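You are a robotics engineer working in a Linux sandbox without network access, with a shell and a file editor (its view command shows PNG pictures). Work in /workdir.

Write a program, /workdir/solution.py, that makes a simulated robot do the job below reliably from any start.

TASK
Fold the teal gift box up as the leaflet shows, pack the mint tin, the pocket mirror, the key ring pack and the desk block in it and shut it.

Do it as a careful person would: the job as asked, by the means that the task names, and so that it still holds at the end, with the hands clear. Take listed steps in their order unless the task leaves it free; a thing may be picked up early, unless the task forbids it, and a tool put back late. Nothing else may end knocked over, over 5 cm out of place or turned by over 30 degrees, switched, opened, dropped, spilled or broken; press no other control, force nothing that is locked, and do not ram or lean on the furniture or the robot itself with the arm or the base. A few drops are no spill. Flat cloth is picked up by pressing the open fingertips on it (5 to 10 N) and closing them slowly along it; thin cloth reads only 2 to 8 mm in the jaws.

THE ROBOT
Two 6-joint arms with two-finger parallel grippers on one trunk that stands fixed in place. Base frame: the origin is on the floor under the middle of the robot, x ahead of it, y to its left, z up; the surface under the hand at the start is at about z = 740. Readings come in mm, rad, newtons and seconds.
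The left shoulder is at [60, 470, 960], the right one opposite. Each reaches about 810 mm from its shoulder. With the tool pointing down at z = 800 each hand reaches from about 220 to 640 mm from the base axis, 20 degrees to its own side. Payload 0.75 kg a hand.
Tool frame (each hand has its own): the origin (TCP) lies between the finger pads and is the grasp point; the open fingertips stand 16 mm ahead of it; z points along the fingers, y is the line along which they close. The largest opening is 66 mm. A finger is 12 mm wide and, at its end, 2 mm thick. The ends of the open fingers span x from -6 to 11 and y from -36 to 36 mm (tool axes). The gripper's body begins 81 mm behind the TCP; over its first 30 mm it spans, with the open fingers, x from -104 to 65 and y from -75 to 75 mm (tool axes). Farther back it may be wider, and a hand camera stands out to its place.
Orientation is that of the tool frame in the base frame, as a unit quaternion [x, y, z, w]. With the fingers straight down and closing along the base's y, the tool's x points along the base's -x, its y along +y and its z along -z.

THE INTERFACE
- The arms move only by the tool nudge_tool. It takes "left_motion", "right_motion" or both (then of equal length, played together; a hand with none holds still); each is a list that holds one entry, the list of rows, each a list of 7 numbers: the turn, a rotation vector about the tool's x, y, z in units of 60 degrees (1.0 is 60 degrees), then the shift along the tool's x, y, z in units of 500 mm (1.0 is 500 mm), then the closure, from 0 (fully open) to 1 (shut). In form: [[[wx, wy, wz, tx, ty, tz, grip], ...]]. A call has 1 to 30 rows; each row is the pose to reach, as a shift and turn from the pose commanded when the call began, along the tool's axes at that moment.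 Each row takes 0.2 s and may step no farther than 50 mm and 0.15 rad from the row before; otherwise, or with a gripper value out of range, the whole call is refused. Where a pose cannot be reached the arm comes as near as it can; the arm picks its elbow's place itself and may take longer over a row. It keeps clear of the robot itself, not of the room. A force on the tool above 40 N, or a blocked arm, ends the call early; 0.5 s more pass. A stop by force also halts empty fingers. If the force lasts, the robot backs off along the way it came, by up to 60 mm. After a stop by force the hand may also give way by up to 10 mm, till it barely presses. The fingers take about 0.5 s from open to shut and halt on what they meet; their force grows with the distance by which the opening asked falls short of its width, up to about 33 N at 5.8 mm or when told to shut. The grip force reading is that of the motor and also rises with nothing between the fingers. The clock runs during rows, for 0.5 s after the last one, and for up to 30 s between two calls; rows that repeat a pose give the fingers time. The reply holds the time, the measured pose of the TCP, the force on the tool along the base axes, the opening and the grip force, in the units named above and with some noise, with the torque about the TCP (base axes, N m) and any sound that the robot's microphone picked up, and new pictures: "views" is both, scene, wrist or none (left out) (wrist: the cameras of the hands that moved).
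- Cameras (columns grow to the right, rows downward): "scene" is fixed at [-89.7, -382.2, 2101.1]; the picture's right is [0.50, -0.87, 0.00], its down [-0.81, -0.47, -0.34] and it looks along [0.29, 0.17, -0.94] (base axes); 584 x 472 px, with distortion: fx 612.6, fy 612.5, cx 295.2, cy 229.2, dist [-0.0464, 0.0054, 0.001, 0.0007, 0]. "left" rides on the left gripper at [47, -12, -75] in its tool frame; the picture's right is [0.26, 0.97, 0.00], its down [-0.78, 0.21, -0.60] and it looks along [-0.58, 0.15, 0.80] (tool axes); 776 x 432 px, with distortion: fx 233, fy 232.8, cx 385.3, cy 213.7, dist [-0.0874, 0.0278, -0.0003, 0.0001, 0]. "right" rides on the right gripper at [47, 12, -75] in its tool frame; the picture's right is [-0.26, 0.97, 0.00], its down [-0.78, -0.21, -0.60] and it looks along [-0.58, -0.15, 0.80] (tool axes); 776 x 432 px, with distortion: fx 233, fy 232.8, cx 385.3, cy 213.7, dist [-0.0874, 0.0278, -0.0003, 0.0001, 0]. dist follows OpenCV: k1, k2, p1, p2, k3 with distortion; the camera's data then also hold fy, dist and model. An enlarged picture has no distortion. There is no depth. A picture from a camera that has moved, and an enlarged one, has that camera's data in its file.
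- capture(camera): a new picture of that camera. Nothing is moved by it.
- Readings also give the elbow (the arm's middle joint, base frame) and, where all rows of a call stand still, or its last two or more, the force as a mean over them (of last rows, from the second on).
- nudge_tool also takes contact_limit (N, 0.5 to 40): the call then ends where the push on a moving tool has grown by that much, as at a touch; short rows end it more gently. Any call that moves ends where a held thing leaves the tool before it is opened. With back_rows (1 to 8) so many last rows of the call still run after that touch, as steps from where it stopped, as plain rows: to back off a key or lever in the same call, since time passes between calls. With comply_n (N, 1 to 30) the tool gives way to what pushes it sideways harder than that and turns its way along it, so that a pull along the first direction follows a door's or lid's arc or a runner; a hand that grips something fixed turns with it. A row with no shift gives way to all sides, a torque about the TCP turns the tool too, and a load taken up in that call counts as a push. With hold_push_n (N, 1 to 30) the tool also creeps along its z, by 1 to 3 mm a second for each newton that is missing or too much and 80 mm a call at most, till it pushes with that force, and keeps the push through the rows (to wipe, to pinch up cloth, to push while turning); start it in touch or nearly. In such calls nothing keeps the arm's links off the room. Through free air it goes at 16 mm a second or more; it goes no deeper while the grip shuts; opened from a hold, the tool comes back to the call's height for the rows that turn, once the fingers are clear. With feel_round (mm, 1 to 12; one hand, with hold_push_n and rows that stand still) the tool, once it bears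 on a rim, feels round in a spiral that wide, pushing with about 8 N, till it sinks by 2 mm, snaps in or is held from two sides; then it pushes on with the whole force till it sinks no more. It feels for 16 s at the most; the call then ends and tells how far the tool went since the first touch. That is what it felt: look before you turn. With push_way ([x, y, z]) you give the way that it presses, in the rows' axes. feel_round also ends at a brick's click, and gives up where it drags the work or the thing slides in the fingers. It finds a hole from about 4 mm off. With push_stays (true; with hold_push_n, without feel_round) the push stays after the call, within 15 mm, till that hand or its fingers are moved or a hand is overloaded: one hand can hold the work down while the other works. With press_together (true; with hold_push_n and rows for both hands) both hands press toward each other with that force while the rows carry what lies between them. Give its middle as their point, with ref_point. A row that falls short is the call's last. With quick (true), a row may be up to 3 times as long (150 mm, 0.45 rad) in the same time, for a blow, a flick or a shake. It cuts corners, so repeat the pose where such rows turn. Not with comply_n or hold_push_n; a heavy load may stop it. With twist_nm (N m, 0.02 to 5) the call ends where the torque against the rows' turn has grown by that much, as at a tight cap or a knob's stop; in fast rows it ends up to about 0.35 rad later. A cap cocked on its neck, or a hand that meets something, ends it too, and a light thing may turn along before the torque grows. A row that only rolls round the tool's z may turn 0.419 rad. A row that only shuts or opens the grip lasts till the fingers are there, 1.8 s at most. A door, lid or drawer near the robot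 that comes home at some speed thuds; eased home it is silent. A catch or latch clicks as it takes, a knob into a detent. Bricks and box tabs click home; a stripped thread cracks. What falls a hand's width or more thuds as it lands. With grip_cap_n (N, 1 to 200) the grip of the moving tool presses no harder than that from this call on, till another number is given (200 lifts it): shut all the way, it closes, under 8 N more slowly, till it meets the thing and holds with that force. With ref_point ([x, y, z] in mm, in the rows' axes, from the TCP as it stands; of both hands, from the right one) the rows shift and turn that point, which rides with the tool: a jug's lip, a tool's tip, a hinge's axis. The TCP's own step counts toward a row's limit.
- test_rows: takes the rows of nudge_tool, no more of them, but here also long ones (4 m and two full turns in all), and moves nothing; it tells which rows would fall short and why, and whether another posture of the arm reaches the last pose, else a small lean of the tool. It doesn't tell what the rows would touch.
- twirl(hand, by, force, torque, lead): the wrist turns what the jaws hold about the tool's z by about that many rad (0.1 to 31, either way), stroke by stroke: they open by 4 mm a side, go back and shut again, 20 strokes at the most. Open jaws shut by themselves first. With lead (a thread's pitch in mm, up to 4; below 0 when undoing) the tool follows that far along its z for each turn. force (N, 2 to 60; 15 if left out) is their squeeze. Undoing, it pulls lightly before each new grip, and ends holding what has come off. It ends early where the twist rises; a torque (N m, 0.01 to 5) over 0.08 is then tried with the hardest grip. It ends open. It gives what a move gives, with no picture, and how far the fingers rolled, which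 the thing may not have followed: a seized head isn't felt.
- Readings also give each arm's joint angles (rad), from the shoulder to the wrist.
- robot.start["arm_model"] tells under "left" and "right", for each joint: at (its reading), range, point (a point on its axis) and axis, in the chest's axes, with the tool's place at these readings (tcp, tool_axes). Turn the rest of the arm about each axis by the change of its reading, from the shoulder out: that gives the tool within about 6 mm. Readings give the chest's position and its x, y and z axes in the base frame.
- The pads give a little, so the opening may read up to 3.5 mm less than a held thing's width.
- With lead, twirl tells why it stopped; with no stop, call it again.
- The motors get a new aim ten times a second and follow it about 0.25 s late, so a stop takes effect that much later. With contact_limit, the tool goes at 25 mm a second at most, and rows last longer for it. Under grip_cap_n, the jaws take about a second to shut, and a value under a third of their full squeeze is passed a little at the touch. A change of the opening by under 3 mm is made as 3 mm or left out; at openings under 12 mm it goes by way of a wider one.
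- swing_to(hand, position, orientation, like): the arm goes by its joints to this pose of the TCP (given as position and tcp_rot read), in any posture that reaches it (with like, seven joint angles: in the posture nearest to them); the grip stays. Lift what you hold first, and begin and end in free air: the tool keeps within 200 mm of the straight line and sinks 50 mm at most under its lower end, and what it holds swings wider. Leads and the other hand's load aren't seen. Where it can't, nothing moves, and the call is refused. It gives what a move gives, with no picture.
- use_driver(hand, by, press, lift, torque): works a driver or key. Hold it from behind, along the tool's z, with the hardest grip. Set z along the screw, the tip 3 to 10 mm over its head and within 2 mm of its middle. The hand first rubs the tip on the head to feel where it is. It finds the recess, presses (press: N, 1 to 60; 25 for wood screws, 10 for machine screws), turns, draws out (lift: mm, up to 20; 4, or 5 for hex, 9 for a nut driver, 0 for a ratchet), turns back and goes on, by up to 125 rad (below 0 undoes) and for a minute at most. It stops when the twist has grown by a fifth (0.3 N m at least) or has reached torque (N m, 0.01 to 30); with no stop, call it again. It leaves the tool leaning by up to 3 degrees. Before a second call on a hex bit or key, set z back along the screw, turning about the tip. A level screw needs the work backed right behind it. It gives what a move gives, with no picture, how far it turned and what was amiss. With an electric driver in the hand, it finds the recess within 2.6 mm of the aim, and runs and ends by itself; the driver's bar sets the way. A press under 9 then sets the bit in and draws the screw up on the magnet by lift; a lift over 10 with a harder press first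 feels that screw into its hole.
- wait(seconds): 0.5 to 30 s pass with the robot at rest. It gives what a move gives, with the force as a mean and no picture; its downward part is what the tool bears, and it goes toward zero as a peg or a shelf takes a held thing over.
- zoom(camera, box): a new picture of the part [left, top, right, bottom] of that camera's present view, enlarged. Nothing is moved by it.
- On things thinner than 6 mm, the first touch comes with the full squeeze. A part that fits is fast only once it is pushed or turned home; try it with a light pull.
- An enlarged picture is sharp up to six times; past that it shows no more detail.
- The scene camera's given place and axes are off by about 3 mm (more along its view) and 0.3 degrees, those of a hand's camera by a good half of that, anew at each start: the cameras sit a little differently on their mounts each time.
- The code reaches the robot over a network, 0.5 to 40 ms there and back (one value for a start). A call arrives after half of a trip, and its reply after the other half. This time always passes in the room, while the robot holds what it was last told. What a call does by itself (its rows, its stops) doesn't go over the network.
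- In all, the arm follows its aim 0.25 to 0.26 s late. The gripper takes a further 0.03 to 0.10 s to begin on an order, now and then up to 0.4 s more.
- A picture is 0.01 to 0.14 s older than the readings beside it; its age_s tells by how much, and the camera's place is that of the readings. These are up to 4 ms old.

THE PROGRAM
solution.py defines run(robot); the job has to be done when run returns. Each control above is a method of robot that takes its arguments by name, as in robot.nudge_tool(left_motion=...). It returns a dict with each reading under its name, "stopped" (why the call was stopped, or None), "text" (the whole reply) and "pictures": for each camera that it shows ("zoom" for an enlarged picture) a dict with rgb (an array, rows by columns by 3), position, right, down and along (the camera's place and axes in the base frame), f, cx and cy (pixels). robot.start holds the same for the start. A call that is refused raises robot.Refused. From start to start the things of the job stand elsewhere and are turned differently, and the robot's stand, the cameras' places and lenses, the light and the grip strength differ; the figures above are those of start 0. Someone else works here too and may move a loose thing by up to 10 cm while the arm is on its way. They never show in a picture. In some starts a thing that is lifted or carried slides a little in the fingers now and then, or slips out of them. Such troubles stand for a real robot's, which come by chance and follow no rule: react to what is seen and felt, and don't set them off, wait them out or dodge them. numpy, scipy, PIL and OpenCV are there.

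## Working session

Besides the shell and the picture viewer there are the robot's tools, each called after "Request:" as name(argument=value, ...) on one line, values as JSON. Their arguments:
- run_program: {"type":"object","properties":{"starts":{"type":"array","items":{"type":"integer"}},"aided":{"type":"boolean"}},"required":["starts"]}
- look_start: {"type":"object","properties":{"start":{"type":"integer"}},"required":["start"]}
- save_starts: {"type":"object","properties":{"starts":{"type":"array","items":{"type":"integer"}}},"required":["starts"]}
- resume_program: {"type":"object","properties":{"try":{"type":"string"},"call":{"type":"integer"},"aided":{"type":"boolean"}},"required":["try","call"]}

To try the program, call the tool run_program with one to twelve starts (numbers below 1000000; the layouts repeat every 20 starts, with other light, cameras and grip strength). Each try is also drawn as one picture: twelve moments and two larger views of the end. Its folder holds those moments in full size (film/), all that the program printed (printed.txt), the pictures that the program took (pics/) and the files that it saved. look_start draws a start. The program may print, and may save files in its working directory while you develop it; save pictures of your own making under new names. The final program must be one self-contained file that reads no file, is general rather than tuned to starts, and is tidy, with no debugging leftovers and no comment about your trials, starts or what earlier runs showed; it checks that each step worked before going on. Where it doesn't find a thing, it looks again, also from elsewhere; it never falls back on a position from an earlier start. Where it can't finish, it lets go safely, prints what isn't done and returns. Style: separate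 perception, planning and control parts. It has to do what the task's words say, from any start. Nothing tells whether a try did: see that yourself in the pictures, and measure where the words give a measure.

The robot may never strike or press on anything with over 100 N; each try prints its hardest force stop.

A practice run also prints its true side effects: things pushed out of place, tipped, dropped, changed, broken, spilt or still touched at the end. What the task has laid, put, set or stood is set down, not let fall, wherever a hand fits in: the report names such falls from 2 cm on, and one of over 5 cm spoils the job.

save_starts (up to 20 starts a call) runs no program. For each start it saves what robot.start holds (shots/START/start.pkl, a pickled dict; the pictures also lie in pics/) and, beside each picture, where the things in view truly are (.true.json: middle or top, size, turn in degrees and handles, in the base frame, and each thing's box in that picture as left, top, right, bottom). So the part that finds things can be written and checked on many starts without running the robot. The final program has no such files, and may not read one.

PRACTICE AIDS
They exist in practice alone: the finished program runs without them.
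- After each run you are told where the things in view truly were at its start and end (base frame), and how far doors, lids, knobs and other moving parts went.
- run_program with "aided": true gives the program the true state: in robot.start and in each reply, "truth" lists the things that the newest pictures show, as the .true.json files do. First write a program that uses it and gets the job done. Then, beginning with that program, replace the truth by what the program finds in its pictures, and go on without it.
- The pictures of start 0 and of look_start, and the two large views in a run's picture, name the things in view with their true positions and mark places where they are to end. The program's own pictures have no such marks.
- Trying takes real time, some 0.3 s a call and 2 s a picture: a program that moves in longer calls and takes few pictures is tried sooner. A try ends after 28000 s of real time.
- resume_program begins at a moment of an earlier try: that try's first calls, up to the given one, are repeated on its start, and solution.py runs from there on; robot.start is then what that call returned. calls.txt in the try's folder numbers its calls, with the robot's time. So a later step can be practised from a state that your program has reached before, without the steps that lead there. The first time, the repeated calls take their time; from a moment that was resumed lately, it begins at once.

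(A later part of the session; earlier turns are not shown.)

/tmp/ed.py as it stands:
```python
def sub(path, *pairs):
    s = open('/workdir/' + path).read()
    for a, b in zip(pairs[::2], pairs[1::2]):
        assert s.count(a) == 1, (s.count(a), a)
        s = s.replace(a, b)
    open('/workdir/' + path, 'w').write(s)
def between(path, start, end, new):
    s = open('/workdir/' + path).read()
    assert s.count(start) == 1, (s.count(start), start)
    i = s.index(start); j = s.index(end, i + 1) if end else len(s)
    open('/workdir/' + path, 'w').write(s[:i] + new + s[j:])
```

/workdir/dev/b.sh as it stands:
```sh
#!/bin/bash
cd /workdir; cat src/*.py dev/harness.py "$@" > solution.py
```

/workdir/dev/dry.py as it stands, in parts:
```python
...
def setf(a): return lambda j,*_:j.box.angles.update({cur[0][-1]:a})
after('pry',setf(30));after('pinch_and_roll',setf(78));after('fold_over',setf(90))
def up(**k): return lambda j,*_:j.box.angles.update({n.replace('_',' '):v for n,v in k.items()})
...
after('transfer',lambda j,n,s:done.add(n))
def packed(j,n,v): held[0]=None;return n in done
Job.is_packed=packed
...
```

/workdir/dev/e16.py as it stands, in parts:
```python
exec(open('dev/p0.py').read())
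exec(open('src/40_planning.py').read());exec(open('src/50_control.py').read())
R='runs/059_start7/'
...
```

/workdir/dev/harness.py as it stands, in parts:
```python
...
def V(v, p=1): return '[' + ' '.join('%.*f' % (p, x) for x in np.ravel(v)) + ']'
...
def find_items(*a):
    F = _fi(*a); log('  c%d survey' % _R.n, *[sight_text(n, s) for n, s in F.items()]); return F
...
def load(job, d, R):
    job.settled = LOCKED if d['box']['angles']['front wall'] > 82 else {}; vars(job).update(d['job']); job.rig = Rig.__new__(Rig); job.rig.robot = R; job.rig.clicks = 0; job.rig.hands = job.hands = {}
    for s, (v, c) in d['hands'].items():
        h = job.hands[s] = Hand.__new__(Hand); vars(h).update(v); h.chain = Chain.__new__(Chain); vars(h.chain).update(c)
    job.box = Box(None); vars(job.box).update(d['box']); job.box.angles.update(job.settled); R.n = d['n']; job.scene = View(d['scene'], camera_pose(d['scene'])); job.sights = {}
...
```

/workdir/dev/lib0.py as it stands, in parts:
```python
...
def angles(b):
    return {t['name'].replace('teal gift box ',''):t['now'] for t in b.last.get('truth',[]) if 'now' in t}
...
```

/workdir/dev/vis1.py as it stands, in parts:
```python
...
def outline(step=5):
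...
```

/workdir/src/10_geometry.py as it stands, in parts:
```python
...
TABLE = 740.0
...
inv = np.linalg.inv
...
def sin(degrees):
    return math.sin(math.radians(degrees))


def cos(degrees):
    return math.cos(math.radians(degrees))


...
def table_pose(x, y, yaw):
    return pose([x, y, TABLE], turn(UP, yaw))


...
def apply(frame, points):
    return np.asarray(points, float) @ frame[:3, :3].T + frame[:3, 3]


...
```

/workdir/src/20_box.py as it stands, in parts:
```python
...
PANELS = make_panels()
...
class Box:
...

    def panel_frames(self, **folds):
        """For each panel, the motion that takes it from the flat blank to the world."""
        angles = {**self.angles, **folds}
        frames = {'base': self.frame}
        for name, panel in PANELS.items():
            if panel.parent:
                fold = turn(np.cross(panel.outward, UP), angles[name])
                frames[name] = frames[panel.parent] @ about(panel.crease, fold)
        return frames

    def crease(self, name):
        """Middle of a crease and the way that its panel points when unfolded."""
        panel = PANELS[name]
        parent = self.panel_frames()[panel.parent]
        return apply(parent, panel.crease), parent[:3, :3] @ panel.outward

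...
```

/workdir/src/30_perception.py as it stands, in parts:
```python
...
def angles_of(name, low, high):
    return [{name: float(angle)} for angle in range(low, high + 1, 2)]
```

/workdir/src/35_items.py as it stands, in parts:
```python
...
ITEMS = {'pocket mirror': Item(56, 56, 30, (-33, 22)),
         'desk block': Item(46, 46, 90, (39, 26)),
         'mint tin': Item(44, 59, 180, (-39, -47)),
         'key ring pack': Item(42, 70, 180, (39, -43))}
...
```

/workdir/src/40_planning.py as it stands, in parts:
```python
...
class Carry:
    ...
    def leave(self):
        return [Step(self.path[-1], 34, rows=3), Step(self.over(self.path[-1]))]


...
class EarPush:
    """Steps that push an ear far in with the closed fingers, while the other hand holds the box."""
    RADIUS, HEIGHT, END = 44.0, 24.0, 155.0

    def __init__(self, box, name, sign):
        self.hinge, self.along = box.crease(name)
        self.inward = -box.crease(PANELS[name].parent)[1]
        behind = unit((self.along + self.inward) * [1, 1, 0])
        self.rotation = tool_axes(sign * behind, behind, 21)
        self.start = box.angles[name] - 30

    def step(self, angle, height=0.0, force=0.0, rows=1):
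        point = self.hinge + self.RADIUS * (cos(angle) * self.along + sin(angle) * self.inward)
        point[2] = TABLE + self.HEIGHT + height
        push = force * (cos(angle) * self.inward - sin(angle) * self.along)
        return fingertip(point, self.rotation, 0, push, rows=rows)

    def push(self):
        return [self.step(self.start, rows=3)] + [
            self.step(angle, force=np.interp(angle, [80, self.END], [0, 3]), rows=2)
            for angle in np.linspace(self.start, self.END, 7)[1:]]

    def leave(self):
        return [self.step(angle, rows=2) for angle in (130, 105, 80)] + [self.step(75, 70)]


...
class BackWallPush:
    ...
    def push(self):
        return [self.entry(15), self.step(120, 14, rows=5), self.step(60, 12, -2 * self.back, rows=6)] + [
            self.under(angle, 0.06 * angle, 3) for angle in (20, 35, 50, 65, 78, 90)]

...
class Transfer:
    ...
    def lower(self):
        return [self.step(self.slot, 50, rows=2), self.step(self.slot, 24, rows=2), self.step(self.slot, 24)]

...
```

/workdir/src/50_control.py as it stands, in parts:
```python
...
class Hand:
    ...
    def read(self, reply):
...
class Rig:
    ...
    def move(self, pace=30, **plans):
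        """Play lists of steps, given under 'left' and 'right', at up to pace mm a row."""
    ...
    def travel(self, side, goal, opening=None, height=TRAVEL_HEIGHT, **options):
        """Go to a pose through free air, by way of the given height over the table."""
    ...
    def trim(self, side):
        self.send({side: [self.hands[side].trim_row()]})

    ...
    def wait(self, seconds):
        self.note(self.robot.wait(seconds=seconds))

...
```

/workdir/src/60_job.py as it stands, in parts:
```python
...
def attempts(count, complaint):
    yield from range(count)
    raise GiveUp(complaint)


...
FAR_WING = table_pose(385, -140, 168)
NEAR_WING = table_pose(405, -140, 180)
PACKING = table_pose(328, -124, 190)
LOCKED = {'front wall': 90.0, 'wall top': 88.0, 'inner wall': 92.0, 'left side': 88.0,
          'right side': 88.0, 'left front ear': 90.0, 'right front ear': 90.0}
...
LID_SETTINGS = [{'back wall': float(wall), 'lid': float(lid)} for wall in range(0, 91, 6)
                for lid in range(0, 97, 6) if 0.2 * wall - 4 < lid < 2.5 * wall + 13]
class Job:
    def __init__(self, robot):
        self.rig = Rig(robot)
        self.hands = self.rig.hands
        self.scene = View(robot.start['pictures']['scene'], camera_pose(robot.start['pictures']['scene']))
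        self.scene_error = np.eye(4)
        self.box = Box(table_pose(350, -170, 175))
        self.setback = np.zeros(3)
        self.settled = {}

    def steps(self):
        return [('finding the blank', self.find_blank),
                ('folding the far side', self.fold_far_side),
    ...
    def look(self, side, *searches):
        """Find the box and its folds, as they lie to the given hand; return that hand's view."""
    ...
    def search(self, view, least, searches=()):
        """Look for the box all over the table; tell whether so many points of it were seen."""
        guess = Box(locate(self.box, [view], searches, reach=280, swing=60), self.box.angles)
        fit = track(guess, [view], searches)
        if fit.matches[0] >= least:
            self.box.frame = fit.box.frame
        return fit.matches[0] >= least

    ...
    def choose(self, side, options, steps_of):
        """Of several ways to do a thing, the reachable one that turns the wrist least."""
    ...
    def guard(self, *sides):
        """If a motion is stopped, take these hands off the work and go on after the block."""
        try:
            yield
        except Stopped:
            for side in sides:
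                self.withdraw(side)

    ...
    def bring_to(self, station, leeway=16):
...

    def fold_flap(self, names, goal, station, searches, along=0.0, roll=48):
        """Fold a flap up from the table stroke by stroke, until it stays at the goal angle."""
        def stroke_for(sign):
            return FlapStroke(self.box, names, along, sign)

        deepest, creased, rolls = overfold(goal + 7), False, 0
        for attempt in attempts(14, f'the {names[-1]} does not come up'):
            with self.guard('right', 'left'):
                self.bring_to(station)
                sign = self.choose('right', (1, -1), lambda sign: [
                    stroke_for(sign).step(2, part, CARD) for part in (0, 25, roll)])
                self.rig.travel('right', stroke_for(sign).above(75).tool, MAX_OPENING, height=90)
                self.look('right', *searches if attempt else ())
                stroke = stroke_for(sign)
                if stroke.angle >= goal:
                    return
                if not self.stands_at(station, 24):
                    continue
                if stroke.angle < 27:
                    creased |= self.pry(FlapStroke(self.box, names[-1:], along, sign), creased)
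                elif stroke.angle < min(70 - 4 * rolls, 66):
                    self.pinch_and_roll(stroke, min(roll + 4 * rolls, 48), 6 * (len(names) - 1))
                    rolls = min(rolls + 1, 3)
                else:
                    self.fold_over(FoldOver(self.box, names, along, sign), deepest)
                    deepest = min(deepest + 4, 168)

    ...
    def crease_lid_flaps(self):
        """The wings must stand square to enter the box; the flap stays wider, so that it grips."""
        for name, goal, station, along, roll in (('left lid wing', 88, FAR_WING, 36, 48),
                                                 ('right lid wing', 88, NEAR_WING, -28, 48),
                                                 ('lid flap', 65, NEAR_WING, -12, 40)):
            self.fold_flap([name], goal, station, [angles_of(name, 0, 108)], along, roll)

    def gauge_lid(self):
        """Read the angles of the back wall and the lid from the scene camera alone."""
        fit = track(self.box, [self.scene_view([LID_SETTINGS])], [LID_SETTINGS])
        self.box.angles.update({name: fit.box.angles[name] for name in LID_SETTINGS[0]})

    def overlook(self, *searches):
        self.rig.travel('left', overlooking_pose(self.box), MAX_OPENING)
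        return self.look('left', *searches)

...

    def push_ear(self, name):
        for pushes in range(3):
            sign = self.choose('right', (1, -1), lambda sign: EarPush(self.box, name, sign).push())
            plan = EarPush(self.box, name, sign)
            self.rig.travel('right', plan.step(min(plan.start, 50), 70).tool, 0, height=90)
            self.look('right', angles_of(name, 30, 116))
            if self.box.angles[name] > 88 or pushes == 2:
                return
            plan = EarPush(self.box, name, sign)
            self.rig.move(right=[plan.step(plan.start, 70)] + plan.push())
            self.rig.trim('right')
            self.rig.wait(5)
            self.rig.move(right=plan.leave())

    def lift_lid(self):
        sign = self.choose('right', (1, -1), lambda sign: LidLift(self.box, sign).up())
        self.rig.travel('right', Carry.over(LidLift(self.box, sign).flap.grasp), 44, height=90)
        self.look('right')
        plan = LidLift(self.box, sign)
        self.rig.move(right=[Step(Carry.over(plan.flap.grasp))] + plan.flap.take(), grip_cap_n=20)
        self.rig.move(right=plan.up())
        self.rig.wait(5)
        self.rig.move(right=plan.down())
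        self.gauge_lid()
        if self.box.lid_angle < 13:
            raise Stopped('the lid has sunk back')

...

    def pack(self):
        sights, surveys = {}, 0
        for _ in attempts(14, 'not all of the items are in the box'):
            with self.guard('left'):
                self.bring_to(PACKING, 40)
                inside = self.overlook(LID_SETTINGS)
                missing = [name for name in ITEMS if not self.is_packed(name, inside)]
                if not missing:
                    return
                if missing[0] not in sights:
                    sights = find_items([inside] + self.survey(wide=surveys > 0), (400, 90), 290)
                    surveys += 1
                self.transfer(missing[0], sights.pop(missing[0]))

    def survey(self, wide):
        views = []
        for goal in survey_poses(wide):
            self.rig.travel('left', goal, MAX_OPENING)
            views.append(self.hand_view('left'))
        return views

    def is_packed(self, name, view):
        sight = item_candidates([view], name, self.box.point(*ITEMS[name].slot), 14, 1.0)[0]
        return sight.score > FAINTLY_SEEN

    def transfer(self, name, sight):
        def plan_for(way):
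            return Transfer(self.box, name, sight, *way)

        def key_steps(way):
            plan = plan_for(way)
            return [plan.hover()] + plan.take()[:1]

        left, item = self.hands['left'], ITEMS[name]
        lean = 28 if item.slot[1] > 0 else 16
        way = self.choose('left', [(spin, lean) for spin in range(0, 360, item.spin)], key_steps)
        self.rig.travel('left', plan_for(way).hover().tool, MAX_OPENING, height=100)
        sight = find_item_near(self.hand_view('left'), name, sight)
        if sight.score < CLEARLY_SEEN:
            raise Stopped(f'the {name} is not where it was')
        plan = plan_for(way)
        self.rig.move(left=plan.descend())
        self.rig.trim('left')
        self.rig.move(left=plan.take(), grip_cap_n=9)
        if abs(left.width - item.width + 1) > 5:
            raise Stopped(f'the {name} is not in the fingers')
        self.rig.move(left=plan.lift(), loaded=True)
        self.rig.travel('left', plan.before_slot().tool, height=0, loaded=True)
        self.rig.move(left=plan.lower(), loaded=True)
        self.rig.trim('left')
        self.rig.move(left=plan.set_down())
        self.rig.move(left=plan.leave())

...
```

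```bash
cd /workdir && cat src/30_perception.py; sed -n 322,348p src/60_job.py; cat dev/ed.py
```

```text
# ============================================================================
# Perception: the box
#
# The card's faces are teal and its cut edges tan. The model is cast into the
# pictures, and moved and folded until its teal parts cover those that are seen.
# ============================================================================

Solid = namedtuple('Solid', 'panel outline normals offsets teal')
FOLDS = [name for name in PANELS if name != 'base']


def make_solid(panel, outline, hole=False):
    """A convex piece of card as bounding planes, each of them teal or not."""
    edges = np.roll(outline, -1, 0) - outline
    sides = np.cross(edges, UP) / norm(edges, axis=1, keepdims=True)
    offsets = (sides * outline).sum(1)
    creases = np.array([other.crease for name, other in PANELS.items()
                        if panel in (name, other.parent)])
    joined = np.abs(creases @ sides.T - offsets).min(0) < 0.1
    return Solid(panel, outline, np.vstack([UP, -UP, sides]),
                 np.r_[CARD + 0.05 * hole, 0.05 * hole, offsets],
                 np.r_[True, True, joined] & (not hole))


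def make_solids():
    solids = [make_solid(name, panel.outline) for name, panel in PANELS.items()]
    for sign in (1, -1):
        for panel, outline in (('inner wall', TAB), ('base', SLOT)):
            points = np.array([[sign * x, y, 0.0] for x, y in outline[::sign]])
            solids.append(make_solid(panel, points, hole=outline is SLOT))
    return solids


def make_rims():
    """Points along both faces of every solid's outline, with their tangents and solids."""
    rims = []
    for index, solid in enumerate(SOLIDS):
        for start, end in zip(solid.outline, np.roll(solid.outline, -1, 0)):
            count = int(norm(end - start) / 5)
            rims += [(start + (end - start) * (i + 0.5) / count + height * UP, unit(end - start), index)
                     for i in range(count) for height in (0, CARD)]
    return [np.array(column) for column in zip(*rims)]


def carried_by(names):
    """The indices of the solids that move when these creases fold."""
    def carried(panel):
        return panel is not None and (panel in names or carried(PANELS[panel].parent))

    return [index for index, solid in enumerate(SOLIDS) if carried(solid.panel)]


def all_but(indices):
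    return [index for index in range(len(SOLIDS)) if index not in indices]


SOLIDS = make_solids()
RIM_POINTS, RIM_TANGENTS, RIM_SOLIDS = make_rims()


def camera_pose(picture):
    axes = np.stack([picture['right'], picture['down'], picture['along']], 1)
    return pose(picture['position'], Rotation.from_matrix(axes).as_matrix())


class View:
    """A picture with the pose of its camera, and how far off that pose may be.

    Its evidence is 1 on teal, -1 on the table and other light things, and 0 on
    the dark robot, which may hide either. Seams are the thin, speckled lines
    that cut edges draw across the teal.
    """

    def __init__(self, picture, eye, slack=(0.01, 0.001)):
        self.picture, self.eye = picture, eye
        self.slack = np.repeat(slack, 3)
        self.colours = cv2.GaussianBlur(picture['rgb'].astype(np.float32), (0, 0), 0.7)
        red, green, blue = cv2.split(self.colours)
        teal = green - red > 0.18 * (green + red + 20)
        light = (red - blue > 0.2 * red + 8) | (red > 0.72 * np.percentile(red[::4, ::4], 92))
        teal, light, patch = teal.astype(np.uint8), light.astype(np.uint8), np.ones((9, 9))
        seams = (cv2.morphologyEx(teal, cv2.MORPH_CLOSE, patch) > teal) & cv2.dilate(light, patch)
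        self.evidence = np.where(teal, 1, -1.0 * (light | seams)).astype(np.float32)
        self.seams = cv2.blur(cv2.dilate(seams, np.ones((5, 5))).astype(np.float32), (5, 5))
        self.contrast = green - red

    def pixels(self, points):
        """Where points show; those that the lens cannot take in land far outside."""
        local = (points - self.eye[:3, 3]) @ self.eye[:3, :3]
        x, y = (local[..., axis] / np.maximum(local[..., 2], 1e-3) for axis in (0, 1))
        k1, k2, p1, p2, k3 = self.picture.get('dist', np.zeros(5))
        square = np.minimum(x * x + y * y, 4)
        gain = 1 + square * (k1 + square * (k2 + square * k3))
        x, y = np.clip([x, y], -9, 9)
        column = x * gain + 2 * p1 * x * y + p2 * (square + 2 * x * x)
        row = y * gain + 2 * p2 * x * y + p1 * (square + 2 * y * y)
        return np.stack([self.picture['cx'] + self.picture['f'] * column,
                         self.picture['cy'] + self.picture.get('fy', self.picture['f']) * row], -1)

    def shows(self, pixels, margin=3):
        size = np.array(self.evidence.shape[::-1])
        return ((pixels > margin) & (pixels < size - 1 - margin)).all(-1)


def sample(image, pixels):
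    return cv2.remap(image, pixels.astype(np.float32), None, cv2.INTER_LINEAR)


def cast(frames, eye, rays, indices, behind=None):
    """For each ray from the eye: the inverse of its length to the card, the solid and its colour."""
    if behind is None:
        behind = np.zeros(len(rays), np.float32), np.full(len(rays), -1), np.zeros(len(rays), bool)
    nearness, owner, teal = (array.copy() for array in behind)
    rays = np.ascontiguousarray(rays.T, np.float32)
    for index in indices:
        solid = SOLIDS[index]
        frame = frames[solid.panel]
        normals = solid.normals @ frame[:3, :3].T
        clearance = normals @ (eye[:3, 3] - frame[:3, 3]) - solid.offsets + 1e-6
        rates = (normals / -clearance[:, None]).astype(np.float32) @ rays
        facing = clearance > 0
        if not facing.any():
            continue
        entry = rates[facing].min(0)
        hit = np.flatnonzero((entry > nearness) & (entry > rates[~facing].max(0)))
        nearness[hit], owner[hit] = entry[hit], index
        teal[hit] = solid.teal[facing][rates[:, hit][facing].argmin(0)]
    return nearness, owner, teal


def table_grid(centre, count, pitch):
    steps = np.arange(-count, count + 1) * pitch
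    x, y = np.meshgrid(centre[0] + steps, centre[1] + steps)
    return np.stack([x, y, np.full(x.shape, centre[2])], -1)


def unknown_in(searches):
    return [name for options in searches for name in options[0]]


def sample_settings(box, searches):
    """The panels' frames as they were last known, and for some of the settings to be searched."""
    return [box.panel_frames(**option) for options in [[{}], *searches] for option in options[::-13]]


def locate(box, views, searches=(), reach=130, swing=18):
    """The box's pose to a few mm, by sliding its image over the pictures on the table's plane.

    Panels whose folds are still to be found may account for teal, but need not lie on it;
    nor need the base of the formed box, which the items may cover.
    """
    pitch, size = 5.0, 72
    margin, centre = int(reach / pitch), box.point(0, 90)
    loose = carried_by(unknown_in(searches))
    if box.angles['front wall'] > 80:
        loose += [index for index, solid in enumerate(SOLIDS) if solid.panel == 'base']
    settings = sample_settings(box, searches)
    turns = np.arange(-swing, swing + 1, 2.0)
    offsets = table_grid(np.zeros(3), margin, pitch)
    scores = -0.3 * np.abs(turns)[:, None, None] - 0.1 * norm(offsets, axis=-1)
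    for view in views:
        seen = sample(view.evidence, view.pixels(table_grid(centre, size + margin, pitch)))
        seen = np.dstack([np.minimum(seen, 0), np.maximum(seen, 0)])
        rays = table_grid(centre, size, pitch).reshape(-1, 3) - view.eye[:3, 3]
        sure = cast(box.panel_frames(), view.eye, rays, all_but(loose))[2]
        possible = np.any([sure] + [cast(frames, view.eye, rays, loose)[2] for frames in settings], 0)
        drawn = np.stack([sure, possible], -1).reshape(2 * size + 1, -1, 2).astype(np.float32)
        for score, angle in zip(scores, turns):
            spin = cv2.getRotationMatrix2D((size, size), -angle, 1)
            score += cv2.matchTemplate(seen, cv2.warpAffine(drawn, spin, drawn.shape[:2]), cv2.TM_CCORR)
    best = np.unravel_index(scores.argmax(), scores.shape)
    return shifted(about(centre, turn(UP, turns[best[0]])) @ box.frame, offsets[best[1:]])


def best_folds(box, views, options):
    """Of several settings of some creases, the one that agrees best with the pictures."""
    moving = carried_by(options[0])
    settings = [box.panel_frames(**option) for option in options]
    corners = np.vstack([apply(frames[SOLIDS[index].panel], SOLIDS[index].outline)
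                         for frames in settings[::3] for index in moving])
    scores = -1e-3 * np.array([sum(abs(angle - box.angles[name]) for name, angle in option.items())
                               for option in options])
    for view in views:
        local = apply(inv(view.eye), corners)
        spread = np.clip(local[:, :2] / np.maximum(local[:, 2:], 1), [-1.7, -1], [1.7, 1])
        x, y = np.meshgrid(*np.linspace(spread.min(0), spread.max(0), 130).T)
        rays = np.stack([x, y, np.ones(x.shape)], -1) @ view.eye[:3, :3].T
        pixels = view.pixels(view.eye[:3, 3] + rays)
        evidence, seams = sample(view.evidence, pixels), sample(view.seams, pixels)
        rays, evidence, seams = (values[evidence != 0] for values in (rays, evidence, seams))
        rest = cast(settings[0], view.eye, rays, all_but(moving))
        for number, frames in enumerate(settings):
            _, owner, teal = cast(frames, view.eye, rays, moving, rest)
            scores[number] += evidence @ teal + 4 * seams @ ((owner >= 0) & ~teal)
    return options[scores.argmax()]


def teal_borders(box, view):
    """Rim points where the model's teal ends in a view, with the one-pixel step that leaves the teal."""
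    frames = box.panel_frames()
    placing = np.array([frames[solid.panel] for solid in SOLIDS])[RIM_SOLIDS]
    points = np.einsum('nij,nj->ni', placing[:, :3, :3], RIM_POINTS) + placing[:, :3, 3]
    tangents = np.einsum('nij,nj->ni', placing[:, :3, :3], RIM_TANGENTS)
    shown = view.shows(view.pixels(points))
    points, tangents, solids = points[shown], tangents[shown], RIM_SOLIDS[shown]
    rays = points - view.eye[:3, 3]
    across = np.cross(rays, tangents)
    across /= norm(across, axis=1, keepdims=True)
    across /= norm(view.pixels(points + across) - view.pixels(points), axis=1, keepdims=True)
    before, after = (cast(frames, view.eye, rays + step * across, all_but(())) for step in (-1.2, 1.2))
    border = (before[2] != after[2]) & ((before[1] == solids) | (after[1] == solids))
    across[after[2]] *= -1
    return points[border], across[border], solids[border]


def match_borders(box, view, radius):
    """The model's borders that are seen within so many pixels, and by how many they are missed."""
    points, across, solids = teal_borders(box, view)
    if not len(points):
        return points, across, solids, np.zeros(0)
    steps = np.arange(-radius - 2, radius + 2.1, 0.5)
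    start = view.pixels(points)
    pixels = start[:, None] + (view.pixels(points + across) - start)[:, None] * steps[:, None]
    evidence, contrast = sample(view.evidence, pixels), sample(view.contrast, pixels)
    drop = contrast[:, 3:-5] - contrast[:, 5:-3]
    ends = (evidence[:, :-8] > 0.5) & (np.minimum(evidence[:, 6:-2], evidence[:, 8:]) < -0.4)
    scores = drop * ends * (1 - 0.5 * (steps[4:-4] / radius) ** 2)
    best = scores.argmax(1)
    seen = np.flatnonzero((scores.max(1) > 5) & (best > 0) & (best < drop.shape[1] - 1))
    low, peak, high = (drop[seen, best[seen] + step] for step in (-1, 0, 1))
    between = np.clip((high - low) / np.maximum(2 * (2 * peak - low - high), 1e-3), -1, 1)
    return points[seen], across[seen], solids[seen], steps[4:-4][best[seen]] + 0.5 * between


Fit = namedtuple('Fit', 'box eyes covariance matches')


def refine(box, views, slack, radii):
    """Fit the box's pose, its folds and the cameras' poses to the borders that are seen.

    Slack tells how far off x, y, yaw and each of FOLDS may be.
    """
    sigma = np.concatenate([slack] + [view.slack for view in views])
    state = np.zeros(len(sigma))
    eyes, fitted = [view.eye for view in views], box
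    views = [copy.copy(view) for view in views]
    for radius in radii:
        levers, misses = [], []
        for number, view in enumerate(views):
            points, across, solids, miss = match_borders(fitted, view, radius)
            gradient = across / (across ** 2).sum(1, keepdims=True)

            def turning(origin):
                return np.radians(np.cross(points - origin, gradient))

            lever = np.zeros((len(points), len(sigma)))
            lever[:, :2], lever[:, 2] = gradient[:, :2], turning(fitted.frame[:3, 3])[:, 2]
            for column, (name, origin, axis) in enumerate(fitted.hinges(), 3):
                lever[:, column] = turning(origin) @ axis * np.isin(solids, carried_by([name]))
            first = len(slack) + 6 * number
            lever[:, first:first + 6] = -np.hstack([gradient, turning(view.eye[:3, 3])])
            levers.append(lever)
            misses.append(miss)
        lever, miss = np.vstack(levers), np.concatenate(misses)
        change = np.zeros(len(sigma))
        for scale in (0.6, 0.4, 0.3, 0.25, 0.25):
            weight = 1 / (1 + ((miss - lever @ change) / (scale * radius + 0.4)) ** 2) ** 2
            weighted = lever.T * weight / (0.3 * radius + 0.6) ** 2
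            information = weighted @ lever + np.diag(sigma ** -2.0)
            change = np.linalg.solve(information, weighted @ miss - state / sigma ** 2)
        state += change
        fitted = Box(shifted(box.frame @ pose(np.zeros(3), turn(UP, state[2])), [*state[:2], 0]),
                     {name: box.angles[name] + state[3 + i] for i, name in enumerate(FOLDS)})
        for view, eye, offset in zip(views, eyes, state[len(slack):].reshape(-1, 6)):
            view.eye = pose(eye[:3, 3] + offset[:3], from_rotvec(np.radians(offset[3:])) @ eye[:3, :3])
    return Fit(fitted, [view.eye for view in views], inv(information),
               [int((np.abs(miss) < 1.2).sum()) for miss in misses])


def fold_slack(box, unknown, give):
    """Creases that were never folded lie flat; the others give a little."""
    return [10 if name in unknown else give if abs(box.angles[name]) > 1 else 0.05 for name in FOLDS]


def refolded(box, views, searches):
    for options in searches:
        box = Box(box.frame, {**box.angles, **best_folds(box, views, options)})
    return box


def fit_from(box, views, searches):
    for radii, give in (((12, 8, 5, 4), 0.05), ((5, 3, 2, 2), 3)):
        box = refolded(box, views, searches)
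        fit = refine(box, views, [10, 10, 3] + fold_slack(box, unknown_in(searches), give), radii)
        box, views = fit.box, [moved(view, eye) for view, eye in zip(views, fit.eyes)]
    return fit


def track(box, views, searches):
    """Find the box again. Each search lists the settings that some creases may now have."""
    guesses = [locate(box, views, searches)]
    if gap(guesses[0], box.frame)[0] > 9:
        for frame in (locate(box, views), locate(refolded(box, views, searches), views), box.frame):
            if all(gap(frame, guess)[0] > 9 for guess in guesses):
                guesses.append(frame)
    fits = [fit_from(Box(frame, box.angles), views, searches) for frame in guesses]
    return max(fits, key=lambda fit: sum(fit.matches))


def moved(view, eye):
    view = copy.copy(view)
    view.eye = eye
    return view


def angles_of(name, low, high):
    return [{name: float(angle)} for angle in range(low, high + 1, 2)]
                           ('left back ear', 62), ('right back ear', 62)):
            self.fold_ear(name, goal)

    def fold_ear(self, name, goal):
        def stroke_for(sign):
            return EarStroke(self.box, name, sign)

        strokes = 0
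        for _ in attempts(9, f'the {name} does not fold in'):
            with self.guard('right'):
                self.bring_to(self.clear_of_tray(EARS))
                sign = self.choose('right', (1, -1), lambda sign: stroke_for(sign).swing_in())
                stroke = stroke_for(sign)
                self.rig.travel('right', stroke.step(stroke.start, 75).tool, MAX_OPENING, height=90)
                self.look('right', angles_of(name, -60, 110 if strokes else -10))
                if self.box.angles[name] >= goal - 5 * max(strokes - 2, 0):
                    return
                stroke = stroke_for(sign)
                self.rig.move(right=[stroke.step(stroke.start, 65)] * 2)
                self.rig.move(right=stroke.swing_in(), grip_cap_n=15)
                self.rig.wait(4)
                self.rig.move(right=stroke.swing_back())
                self.box.angles[name] = springback(stroke.end)
                strokes += 1

    # ---- the front wall ----

def sub(path, *pairs):
    s = open('/workdir/' + path).read()
    for a, b in zip(pairs[::2], pairs[1::2]):
        assert s.count(a) == 1, (s.count(a), a)
        s = s.replace(a, b)
    open('/workdir/' + path, 'w').write(s)
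def between(path, start, end, new):
    s = open('/workdir/' + path).read()
    assert s.count(start) == 1, (s.count(start), start)
    i = s.index(start); j = s.index(end, i + 1) if end else len(s)
    open('/workdir/' + path, 'w').write(s[:i] + new + s[j:])
```

```bash
cd /workdir && for p in 26:578 33:625 40:599 43:608 56:303 56:92 37:99 26:129 33:227 37:492 37:144 40:167 56:65; do s=${p%:*}; c=${p#*:}; echo "== $p $(grep -B3 "STOP c$c " runs/070_start$s/out.txt | grep '^t' | tail -1 | sed 's/ e\[.*\] / /' | cut -c1-70) $(grep "TEXT $c " runs/070_start$s/out.txt | cut -c1-140)"; grep -B2 "^c$c " runs/070_start$s/trace.txt | cut -c1-100; done; echo; grep -h -A2 'touch_down' runs/070_start2[479]/trace.txt | grep pinch_and_roll | awk 'NR%2==1' | cut -c1-100 | head -24
```

```text
== 26:578 t1164 c572 r [414 -132 180] lf=28(25!)   TEXT 578 ['stopped in row 9 (right hand): the force on the tool passed its limit at 42 N (the readings are from after the stop); the comma
c576 approach_flap/touch_down r e[-1.1 0.4 0.3] F[-0 -2 19] w50.2 s0
c577 fold_flap/pinch_and_roll r e[0.5 -13.0 5.3] F[0 -9 25] w25.2 s33
c578 fold_flap/pinch_and_roll r e[0.0 0.0 0.0] F[2 1 2] w1.8 s33
== 33:625 t1235 c619 r [419 -135 179] lf=29   TEXT 625 ['stopped in row 9 (right hand): the force on the tool passed its limit at 40 N (the readings are from after the stop); the comma
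c623 approach_flap/touch_down r e[-0.2 0.4 0.0] F[0 -0 19] w49.4 s0
c624 fold_flap/pinch_and_roll r e[0.6 -17.5 4.2] F[0 -10 26] w26.8 s29
c625 fold_flap/pinch_and_roll r e[0.0 0.0 0.0] F[3 2 1] w1.9 s30
== 40:599 t1172 c593 r [406 -133 180] lf=28(24!)   TEXT 599 ['stopped in row 9 (right hand): the force on the tool passed its limit at 45 N (the readings are from after the stop); the comma
c597 approach_flap/touch_down r e[-0.7 -0.1 0.2] F[-1 -1 18] w49.9 s0
c598 fold_flap/pinch_and_roll r e[1.5 -13.7 5.1] F[-0 -10 26] w26.4 s33
c599 fold_flap/pinch_and_roll r e[0.0 0.0 0.0] F[-0 3 6] w2.0 s33
== 43:608 t1188 c602 r [409 -136 180] lf=28(25!)   TEXT 608 ['stopped in row 10 (right hand): the force on the tool passed its limit at 40 N (the readings are from after the stop); the comm
c606 approach_flap/touch_down r e[-0.5 -0.2 0.1] F[1 -2 16] w49.2 s0
c607 fold_flap/pinch_and_roll r e[1.2 -14.7 5.9] F[-1 -10 26] w24.1 s31
c608 fold_flap/pinch_and_roll r e[0.0 0.0 0.0] F[1 3 7] w4.1 s10
== 56:303 t570 c298 r [338 -245 181] wt=-4(-0!) iw=31(25!) lfe=86(79!) rbe=69(75   TEXT 303 ['stopped in row 6 (right hand): the force on the tool passed its limit at 40 N (the readings are from after the stop); the comma
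c301 approach_flap/touch_down r e[-0.9 -1.8 0.6] F[-3 -4 12] w61.8 s0
c302 approach_flap/touch_down r e[-0.8 -1.9 0.2] F[-1 -1 22] w61.8 s0
c303 fold_flap/pinch_and_roll r e[0.0 0.0 0.0] F[0 1 0] w31.8 s1
== 56:92 t134 c87 r [331 -214 176] ls=29 lbe=-2   TEXT 92 ['stopped in row 7 (right hand): the force on the tool passed its limit at 40 N (the readings are from after the stop); the comman
c90 approach_flap/touch_down r e[0.5 0.2 1.8] F[-3 0 9] w56.2 s0
c91 approach_flap/touch_down r e[0.5 0.0 0.2] F[1 1 18] w56.2 s0
c92 fold_flap/pinch_and_roll r e[0.0 0.0 0.0] F[-2 -0 4] w1.9 s33
== 37:99 t153 c93 r [338 -245 179] ls=53   TEXT 99 ['stopped in row 20 (right hand): the force on the tool passed its limit at 40 N (the readings are from after the stop); the comma
c97 approach_flap/touch_down r e[-1.0 -0.1 0.3] F[-0 0 18] w43.0 s0
c98 fold_flap/pinch_and_roll r e[1.5 0.1 0.6] F[8 2 15] w1.9 s33
c99 fold_flap/pinch_and_roll r e[0.0 0.0 0.0] F[0 -2 4] w2.2 s33
== 26:129 t222 c119 r [335 -234 175] ls=79 lfe=-1   TEXT 129 ['stopped in row 4 (right hand): the force on the tool passed its limit at 40 N (the readings are from after the stop); the comma
c124 fold_over/touch_down r e[-1.0 -0.9 0.4] F[1 0 22] w65.8 s0
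c127 fold_flap/fold_over r e[5.0 -1.8 2.3] F[6 1 15] w21.8 s8
c129 fold_flap/fold_over r e[0.0 0.0 0.0] F[-1 -0 4] w32.0 s0
== 33:227 t411 c218 r [396 -218 171] rs=79 rbe=0   TEXT 227 ['stopped in row 7 (right hand): the force on the tool passed its limit at 40 N (the readings are from after the stop); the comma
c223 fold_over/touch_down r e[-1.1 1.1 0.4] F[-2 -1 21] w65.3 s0
c225 fold_flap/fold_over r e[-4.7 1.9 1.7] F[-9 -4 24] w21.4 s10
c227 fold_flap/fold_over r e[0.0 0.0 0.0] F[-1 -0 5] w45.8 s0
== 37:492 t938 c486 r [371 -137 166] lbe=66(70!) llw=78   TEXT 492 ['stopped in row 4 (right hand): the force on the tool passed its limit at 43 N (the readings are from after the stop); the comma
c490 fold_over/touch_down r e[-5.7 -1.3 -3.6] F[-2 -0 4] w65.8 s0
c491 fold_over/touch_down r e[-5.7 -1.3 -0.1] F[-4 -2 24] w65.8 s0
c492 fold_flap/fold_over r e[0.0 0.0 0.0] F[-4 1 7] w54.5 s2
== 37:144 t240 c136 r [389 -239 174]    TEXT 144 ['stopped in row 7 (right hand): the force on the tool passed its limit at 40 N (the readings are from after the stop); the comma
c141 fold_flap/pry r e[-1.9 -2.4 0.0] F[-3 -1 22] w52.1 s9
c142 fold_flap/pry r e[-1.5 -2.7 -0.3] F[-4 -1 23] w51.6 s15
c144 fold_flap/pry r e[0.0 0.0 0.0] F[0 -1 6] w48.0 s0
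== 40:167 t297 c161 r [391 -218 173] rs=24 rbe=1   TEXT 167 ['stopped in row 3 (right hand): the force on the tool passed its limit at 40 N (the readings are from after the stop); the comma
c165 approach_flap/touch_down r e[-0.9 -2.9 0.4] F[-2 -0 23] w58.0 s0
c166 fold_flap/pry r e[0.7 -3.3 0.3] F[-2 -3 25] w45.2 s8
c167 fold_flap/pry r e[0.0 0.0 0.0] F[-1 -0 6] w40.6 s8
== 56:65 t73 c55 r [343 -213 176]    TEXT 65 ['stopped in row 2 (right hand): the force on the tool passed its limit at 40 N (the readings are from after the stop); the comman
c61 fold_flap/pry r e[-0.2 -1.2 0.6] F[8 5 25] w56.2 s15
c63 fold_flap/pry r e[-0.7 -1.4 0.5] F[8 4 25] w55.5 s16
c65 fold_flap/pry r e[0.0 0.0 0.0] F[-1 -1 1] w53.3 s0

c95 fold_flap/pinch_and_roll r e[0.2 -0.8 0.1] F[9 3 12] w3.5 s4
c178 fold_flap/pinch_and_roll r e[-4.4 -0.7 0.2] F[-6 -5 20] w1.9 s32
c325 fold_flap/pinch_and_roll r e[-2.2 2.4 0.2] F[4 9 15] w5.5 s33
c443 fold_flap/pinch_and_roll r e[0.9 -0.5 0.2] F[8 1 12] w3.1 s9
c569 fold_flap/pinch_and_roll r e[-6.2 1.3 0.5] F[-9 -2 15] w3.3 s6
c628 fold_flap/pinch_and_roll r e[1.8 -2.8 0.3] F[4 -4 13] w1.8 s33
c104 fold_flap/pinch_and_roll r e[1.1 -0.4 0.3] F[7 3 13] w2.8 s15
c163 fold_flap/pinch_and_roll r e[-3.4 -0.7 0.4] F[-7 -4 20] w2.0 s33
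c316 fold_flap/pinch_and_roll r e[-1.3 2.8 0.4] F[4 8 14] w5.6 s33
c438 fold_flap/pinch_and_roll r e[-4.0 -0.1 0.3] F[4 2 17] w2.0 s33
c497 fold_flap/pinch_and_roll r e[-4.4 1.2 0.4] F[-9 -0 19] w2.2 s22
c508 fold_flap/pinch_and_roll r e[-2.4 0.1 0.4] F[-7 -1 18] w2.0 s33
c555 fold_flap/pinch_and_roll r e[-0.3 -13.7 5.1] F[1 -8 24] w25.2 s33
c113 fold_flap/pinch_and_roll r e[0.9 -0.9 0.3] F[8 2 14] w2.4 s18
c208 fold_flap/pinch_and_roll r e[-3.7 -0.4 0.5] F[-6 -4 19] w3.0 s9
c382 fold_flap/pinch_and_roll r e[-3.0 1.6 0.7] F[3 9 14] w4.8 s32
c501 fold_flap/pinch_and_roll r e[1.8 -1.4 0.5] F[9 -0 12] w3.3 s5
c572 fold_flap/pinch_and_roll r e[-4.0 0.6 0.1] F[-8 -1 19] w1.8 s32
c636 fold_flap/pinch_and_roll r e[-3.0 -2.7 0.6] F[3 -3 16] w1.8 s32
```

```bash
cd /workdir && python3 - <<'E'
import glob,re,collections
R=collections.defaultdict(list)
for d in glob.glob('runs/070_start*')+glob.glob('runs/068_start*'):
    looks=[]
    for l in open(d+'/out.txt'):
        m=re.match(r't\d+ c(\d+) r .*\] (.*)',l)
        if m: looks.append((int(m[1]),m[2]))
    T=open(d+'/trace.txt').read().splitlines()
    for a,b in zip(T,T[1:]):
        if 'touch_down' in a and 'pinch_and_roll' in b:
            c=int(b.split()[0][1:]); w=float(re.search(r' w([\d.]+)',b)[1]); lk=[t for n,t in looks if n<c][-1]
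            for k in ('lf','rlw','llw','iw','rs','ls'):
                m=re.search(r'\b'+k+r'=(\d+)',lk)
                if m and int(m[1])<70: R[k].append((int(m[1]),w)); break
for k,v in R.items(): print(k,len(v),' '.join('%d%s'%(a,'!%.0f'%w if w>9 else '') for a,w in sorted(v)))
E
for d in runs/070_start* ; do echo -n "${d#runs/070_} "; sed -n '/CKPT lock_front/,/CKPT crease_lid/p' $d/out.txt | grep -oE '\blf=[0-9]+(\([0-9]+!\))?' | tr '\n' ' '; echo; done
```

```text
ls 27 27 28 28 28 28 29 29 30 30 30 31 31!37 32 32 40 41 41 43 44 44 44 44 46 51 51 52 53
rs 24 27 28 28 30 32 40 42 42 42 42 43 43 43 43 43 43 44 44 45 45 49 50 51 51
iw 25 30 30 31!32 33 34 36 36 37 39 39 40 40 40 41 41 41 41 41 42 43 44 45 45 47 49
llw 24 27 27 28 28 28 29 29 30 30 30 30 30 32 32 39 43 44 45 45 45 47 50 52 54
rlw 29 27 28 36 37 40 40 40 41 42 42 42 42 42 42 42 42 42 43 43 44 44 44 44 46 64 64 65 66 66
lf 33 27!25 28!24 28!25 28!25 28!26 28!26 28!26 29!27 30 31!28 36 39 40 41 43 43 44 44 44 44 45 45 46 46 47 47 49 50 50 51 51 53 60
start24 lf=27 lf=53 lf=71 
start26 lf=28(25!) lf=50 lf=50 lf=72 
start27 lf=27 lf=78 
start29 lf=1 lf=16 lf=40 lf=71 
start30 lf=16 lf=43 lf=73(70!) 
start32 lf=23 lf=45 lf=71 
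start33 lf=29 lf=50 lf=51 lf=71 
start37 lf=20 lf=43 lf=71 
start40 lf=28(24!) lf=49 lf=71 
start41 lf=26 lf=46 lf=70 
start43 lf=28(25!) lf=46 lf=45 lf=72 
start56 lf=12 lf=36 lf=71 
```

```bash
cd /workdir && python3 - <<'E'
exec(open('dev/ed.py').read())
sub('src/40_planning.py',
"""    RADIUS, HEIGHT, END = 44.0, 24.0, 155.0

    def __init__(self, box, name, sign):
""","""    RADIUS, HEIGHT = 44.0, 24.0

    def __init__(self, box, name, sign, end):
""",
"""        self.start = box.angles[name] - 30

    def step(self, angle, height=0.0, force""","""        self.start, self.end = box.angles[name] - 30, end

    def step(self, angle, height=0.0, force""",
"""np.interp(angle, [80, self.END], [0, 3])""","""np.interp(angle, [80, self.end], [0, 3])""",
"""np.linspace(self.start, self.END, 7)""","""np.linspace(self.start, self.end, 7)""")
between('src/60_job.py',"    def push_ear(self, name):","    def lift_lid(self):",
'''    def push_ear(self, name):
        """Push an ear in, farther each time, until it stays inside the back wall's crease."""
        def plan_for(sign):
            return EarPush(self.box, name, sign, 146 + 6 * pushes)

        for pushes in range(4):
            sign = self.choose('right', (1, -1), lambda sign: plan_for(sign).push())
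            plan = plan_for(sign)
            self.rig.travel('right', plan.step(min(plan.start, 50), 70).tool, 0, height=90)
            self.look('right', angles_of(name, 30, 116))
            if self.box.angles[name] > 88 or pushes == 3:
                return
            plan = plan_for(sign)
            self.rig.move(right=[plan.step(plan.start, 70)] + plan.push())
            self.rig.trim('right')
            self.rig.wait(5)
            self.rig.move(right=plan.leave())

''')
sub('src/60_job.py',
"def fold_flap(self, names, goal, station, searches, along=0.0, roll=48):\n        \"\"\"Fold a flap up from the table stroke by stroke, until it stays at the goal angle.\"\"\"",
"def fold_flap(self, names, goal, station, searches, along=0.0, roll=48, pinch_from=27):\n        \"\"\"Fold a flap up from the table stroke by stroke, until it stays at the goal angle.\n\n        It is pried up by its edge until it stands steep enough to be pinched without jamming.\n        \"\"\"",
"if stroke.angle < 27:","if stroke.angle < pinch_from:",
"NEAR_WING = table_pose(405, -140, 180)","NEAR_WING = table_pose(399, -140, 180)",
"""        self.settled = {}

""","""        self.settled = {}
        self.placed = set()

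""")
between('src/60_job.py',"        for name, goal, station, along, roll in (('left lid wing'","    def gauge_lid(self):",
'''        for name, station, along in (('left lid wing', FAR_WING, 36), ('right lid wing', NEAR_WING, -28)):
            self.fold_flap([name], 88, station, [angles_of(name, 0, 108)], along)
        self.fold_flap(['lid flap'], 65, NEAR_WING, [angles_of('lid flap', 0, 108)], -12, roll=40, pinch_from=34)

''')
between('src/60_job.py',"    def pack(self):","    def survey(self, wide):",
'''    def pack(self):
        """An item that has fallen into the box is taken first; one that resists waits for the others."""
        sights, surveys, tries = {}, 0, dict.fromkeys(ITEMS, 0)
        for _ in attempts(14, 'not all of the items are in the box'):
            with self.guard('left'):
                self.bring_to(PACKING, 40)
                inside = self.overlook(LID_SETTINGS)
                self.placed = {name for name in self.placed if self.is_packed(name, inside)}
                missing = [name for name in ITEMS if name not in self.placed]
                if not missing:
                    return
                if any(name not in sights for name in missing):
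                    sights = find_items([inside] + self.survey(wide=surveys > 0), (400, 90), 290)
                    surveys += 1
                name = min(missing, key=lambda name: (not self.box.holds(sights[name][1:3]), tries[name]))
                tries[name] += 1
                self.transfer(name, sights.pop(name))

''')
sub('src/60_job.py',
"""        self.rig.move(left=plan.lower(), loaded=True)
""","""        self.rig.move(left=plan.lower(), loaded=True)
        self.placed.add(name)
""")
sub('src/20_box.py',
"""    def panel_frames(self, **folds):""","""    def holds(self, place):
        \"\"\"Whether a place (x, y) on the table lies within the base.\"\"\"
        local = apply(inv(self.frame), [*place, TABLE])
        return (np.abs(local[:2]) < PANELS['base'].outline.max(0)[:2]).all()

    def panel_frames(self, **folds):""")
sub('dev/harness.py',"job.settled = LOCKED if","job.placed = set(); job.settled = LOCKED if")
E
cat > dev/x3.py <<'E'

def dry_hook(G):
    rng = np.random.default_rng(int(os.environ.get('SEED', 0))); T = G['T']
    b = [rng.choice([278, 430]) if rng.random() < .6 else rng.uniform(278, 430), rng.choice([-292, -88]) if rng.random() < .6 else rng.uniform(-292, -88)]
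    T['teal gift box'] = dict(centre=b, yaw=rng.choice([152, 203]) if rng.random() < .6 else rng.uniform(152, 203))
    c = np.array([rng.choice([315, 400, 495]), rng.choice([80, 235])]); yaw = rng.uniform(0, 360)
    for i, n in enumerate(ITEMS):
        T[n] = dict(centre=list(c + 70 * np.array([cos(yaw + 90 * i), sin(yaw + 90 * i)])), yaw=rng.uniform(0, 360))
    print('box', V(b, 0), '%.0f' % T['teal gift box']['yaw'], 'tray', c, end=' ')
E
dev/b.sh dev/x3.py; nproc; for s in $(seq 1 24); do SEED=$s python3 dev/dry.py 3 2>&1 | tail -1 | cut -c1-260; done
```

```text
2
GiveUp: the lid flap does not come up
GiveUp: the lid flap does not come up
GiveUp: the lid flap does not come up
GiveUp: the lid flap does not come up
GiveUp: the lid flap does not come up
GiveUp: the lid flap does not come up
GiveUp: the lid flap does not come up
GiveUp: the lid flap does not come up
GiveUp: the lid flap does not come up
GiveUp: the lid flap does not come up
GiveUp: the lid flap does not come up
GiveUp: the lid flap does not come up
GiveUp: the lid flap does not come up
GiveUp: the lid flap does not come up
GiveUp: the lid flap does not come up
GiveUp: the lid flap does not come up
GiveUp: the lid flap does not come up
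GiveUp: the lid flap does not come up
GiveUp: the lid flap does not come up
GiveUp: the lid flap does not come up
GiveUp: the lid flap does not come up
GiveUp: the lid flap does not come up
GiveUp: the lid flap does not come up
GiveUp: the lid flap does not come up
```

```bash
cd /workdir && sed -i "s/after('pry',setf(30))/after('pry',setf(36))/; s/^def packed(j,n,v): held\[0\]=None;return n in done/def packed(j,n,v): held[0]=None;return n in done/" dev/dry.py && for s in $(seq 1 30); do SEED=$s python3 dev/dry.py 3 2>&1 | grep -E '^box|Error|GiveUp' | tr '\n' ' ' | cut -c1-300; echo; done
```

```text
box [430 -88] 168 tray [495  80] 3 sim 949 ['\n', 'DONE\n'] 

box [278 -273] 189 tray [315 235] 3 sim 1119 ['\n', "  STOP c338 ['pack', 'w', 'transfer'] the left hand cannot reach [288. 303. 790.]\n", "  STOP c370 ['pack', 'w', 'transfer'] the left hand cannot reach [288. 303. 790.]\n", "  STOP c380 ['pack', 'w', 'transfer'] the left hand cannot reach [288. 30

box [278 -173] 152 tray [315  80] 3 sim 948 ['\n', 'DONE\n'] 

box [356 -276] 171 tray [400 235] 3 sim 951 ['\n', 'DONE\n'] 

box [401 -88] 152 tray [315  80] 3 sim 946 ['\n', 'DONE\n'] 

box [430 -292] 152 tray [495  80] 3 sim 949 ['\n', 'DONE\n'] 

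box [414 -246] 152 tray [495 235] 3 sim 956 ['\n', 'DONE\n'] 

box [278 -88] 196 tray [315  80] 3 sim 948 ['\n', 'DONE\n'] 

box [322 -133] 199 tray [495 235] 3 sim 950 ['\n', 'DONE\n'] 

box [310 -262] 152 tray [315  80] 3 sim 955 ['\n', 'DONE\n'] 

box [430 -286] 152 tray [400 235] 3 sim 958 ['\n', 'DONE\n'] 

box [430 -88] 203 tray [400  80] 3 sim 952 ['\n', 'DONE\n'] 

box [408 -239] 203 tray [495 235] 3 sim 957 ['\n', 'DONE\n'] 

box [333 -117] 180 tray [315 235] 3 sim 951 ['\n', 'DONE\n'] 

box [402 -292] 152 tray [495  80] 3 sim 952 ['\n', 'DONE\n'] 

box [430 -292] 152 tray [400  80] 3 sim 952 ['\n', 'DONE\n'] 

box [302 -88] 152 tray [400  80] 3 sim 948 ['\n', 'DONE\n'] 

box [278 -88] 203 tray [495 235] 3 sim 953 ['\n', 'DONE\n'] 

box [278 -88] 152 tray [315  80] 3 sim 948 ['\n', 'DONE\n'] 

box [278 -292] 152 tray [400  80] 3 sim 950 ['\n', 'DONE\n'] 

box [370 -274] 202 tray [315  80] 3 sim 951 ['\n', 'DONE\n'] 

box [430 -292] 175 tray [315 235] 3 sim 954 ['\n', 'DONE\n'] 

box [376 -88] 196 tray [315  80] 3 sim 950 ['\n', 'DONE\n'] 

box [430 -292] 152 tray [400 235] 3 sim 956 ['\n', 'DONE\n'] 

box [430 -292] 152 tray [315 235] 3 sim 958 ['\n', 'DONE\n'] 

box [430 -292] 193 tray [400 235] 3 sim 952 ['\n', 'DONE\n'] 

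box [326 -88] 192 tray [315 235] 3 sim 951 ['\n', 'DONE\n'] 

box [413 -285] 203 tray [315  80] 3 sim 953 ['\n', 'DONE\n'] 

box [430 -88] 203 tray [315 235] 3 sim 1197 ['\n', "  STOP c330 ['pack', 'w', 'transfer'] the left hand cannot reach [257. 281. 832.]\n", "  STOP c377 ['pack', 'w', 'transfer'] the left hand cannot reach [257. 281. 832.]\n", "  STOP c391 ['pack', 'w', 'transfer'] the left hand cannot reach [257. 281

box [430 -292] 152 tray [495  80] 3 sim 951 ['\n', 'DONE\n'] 
```

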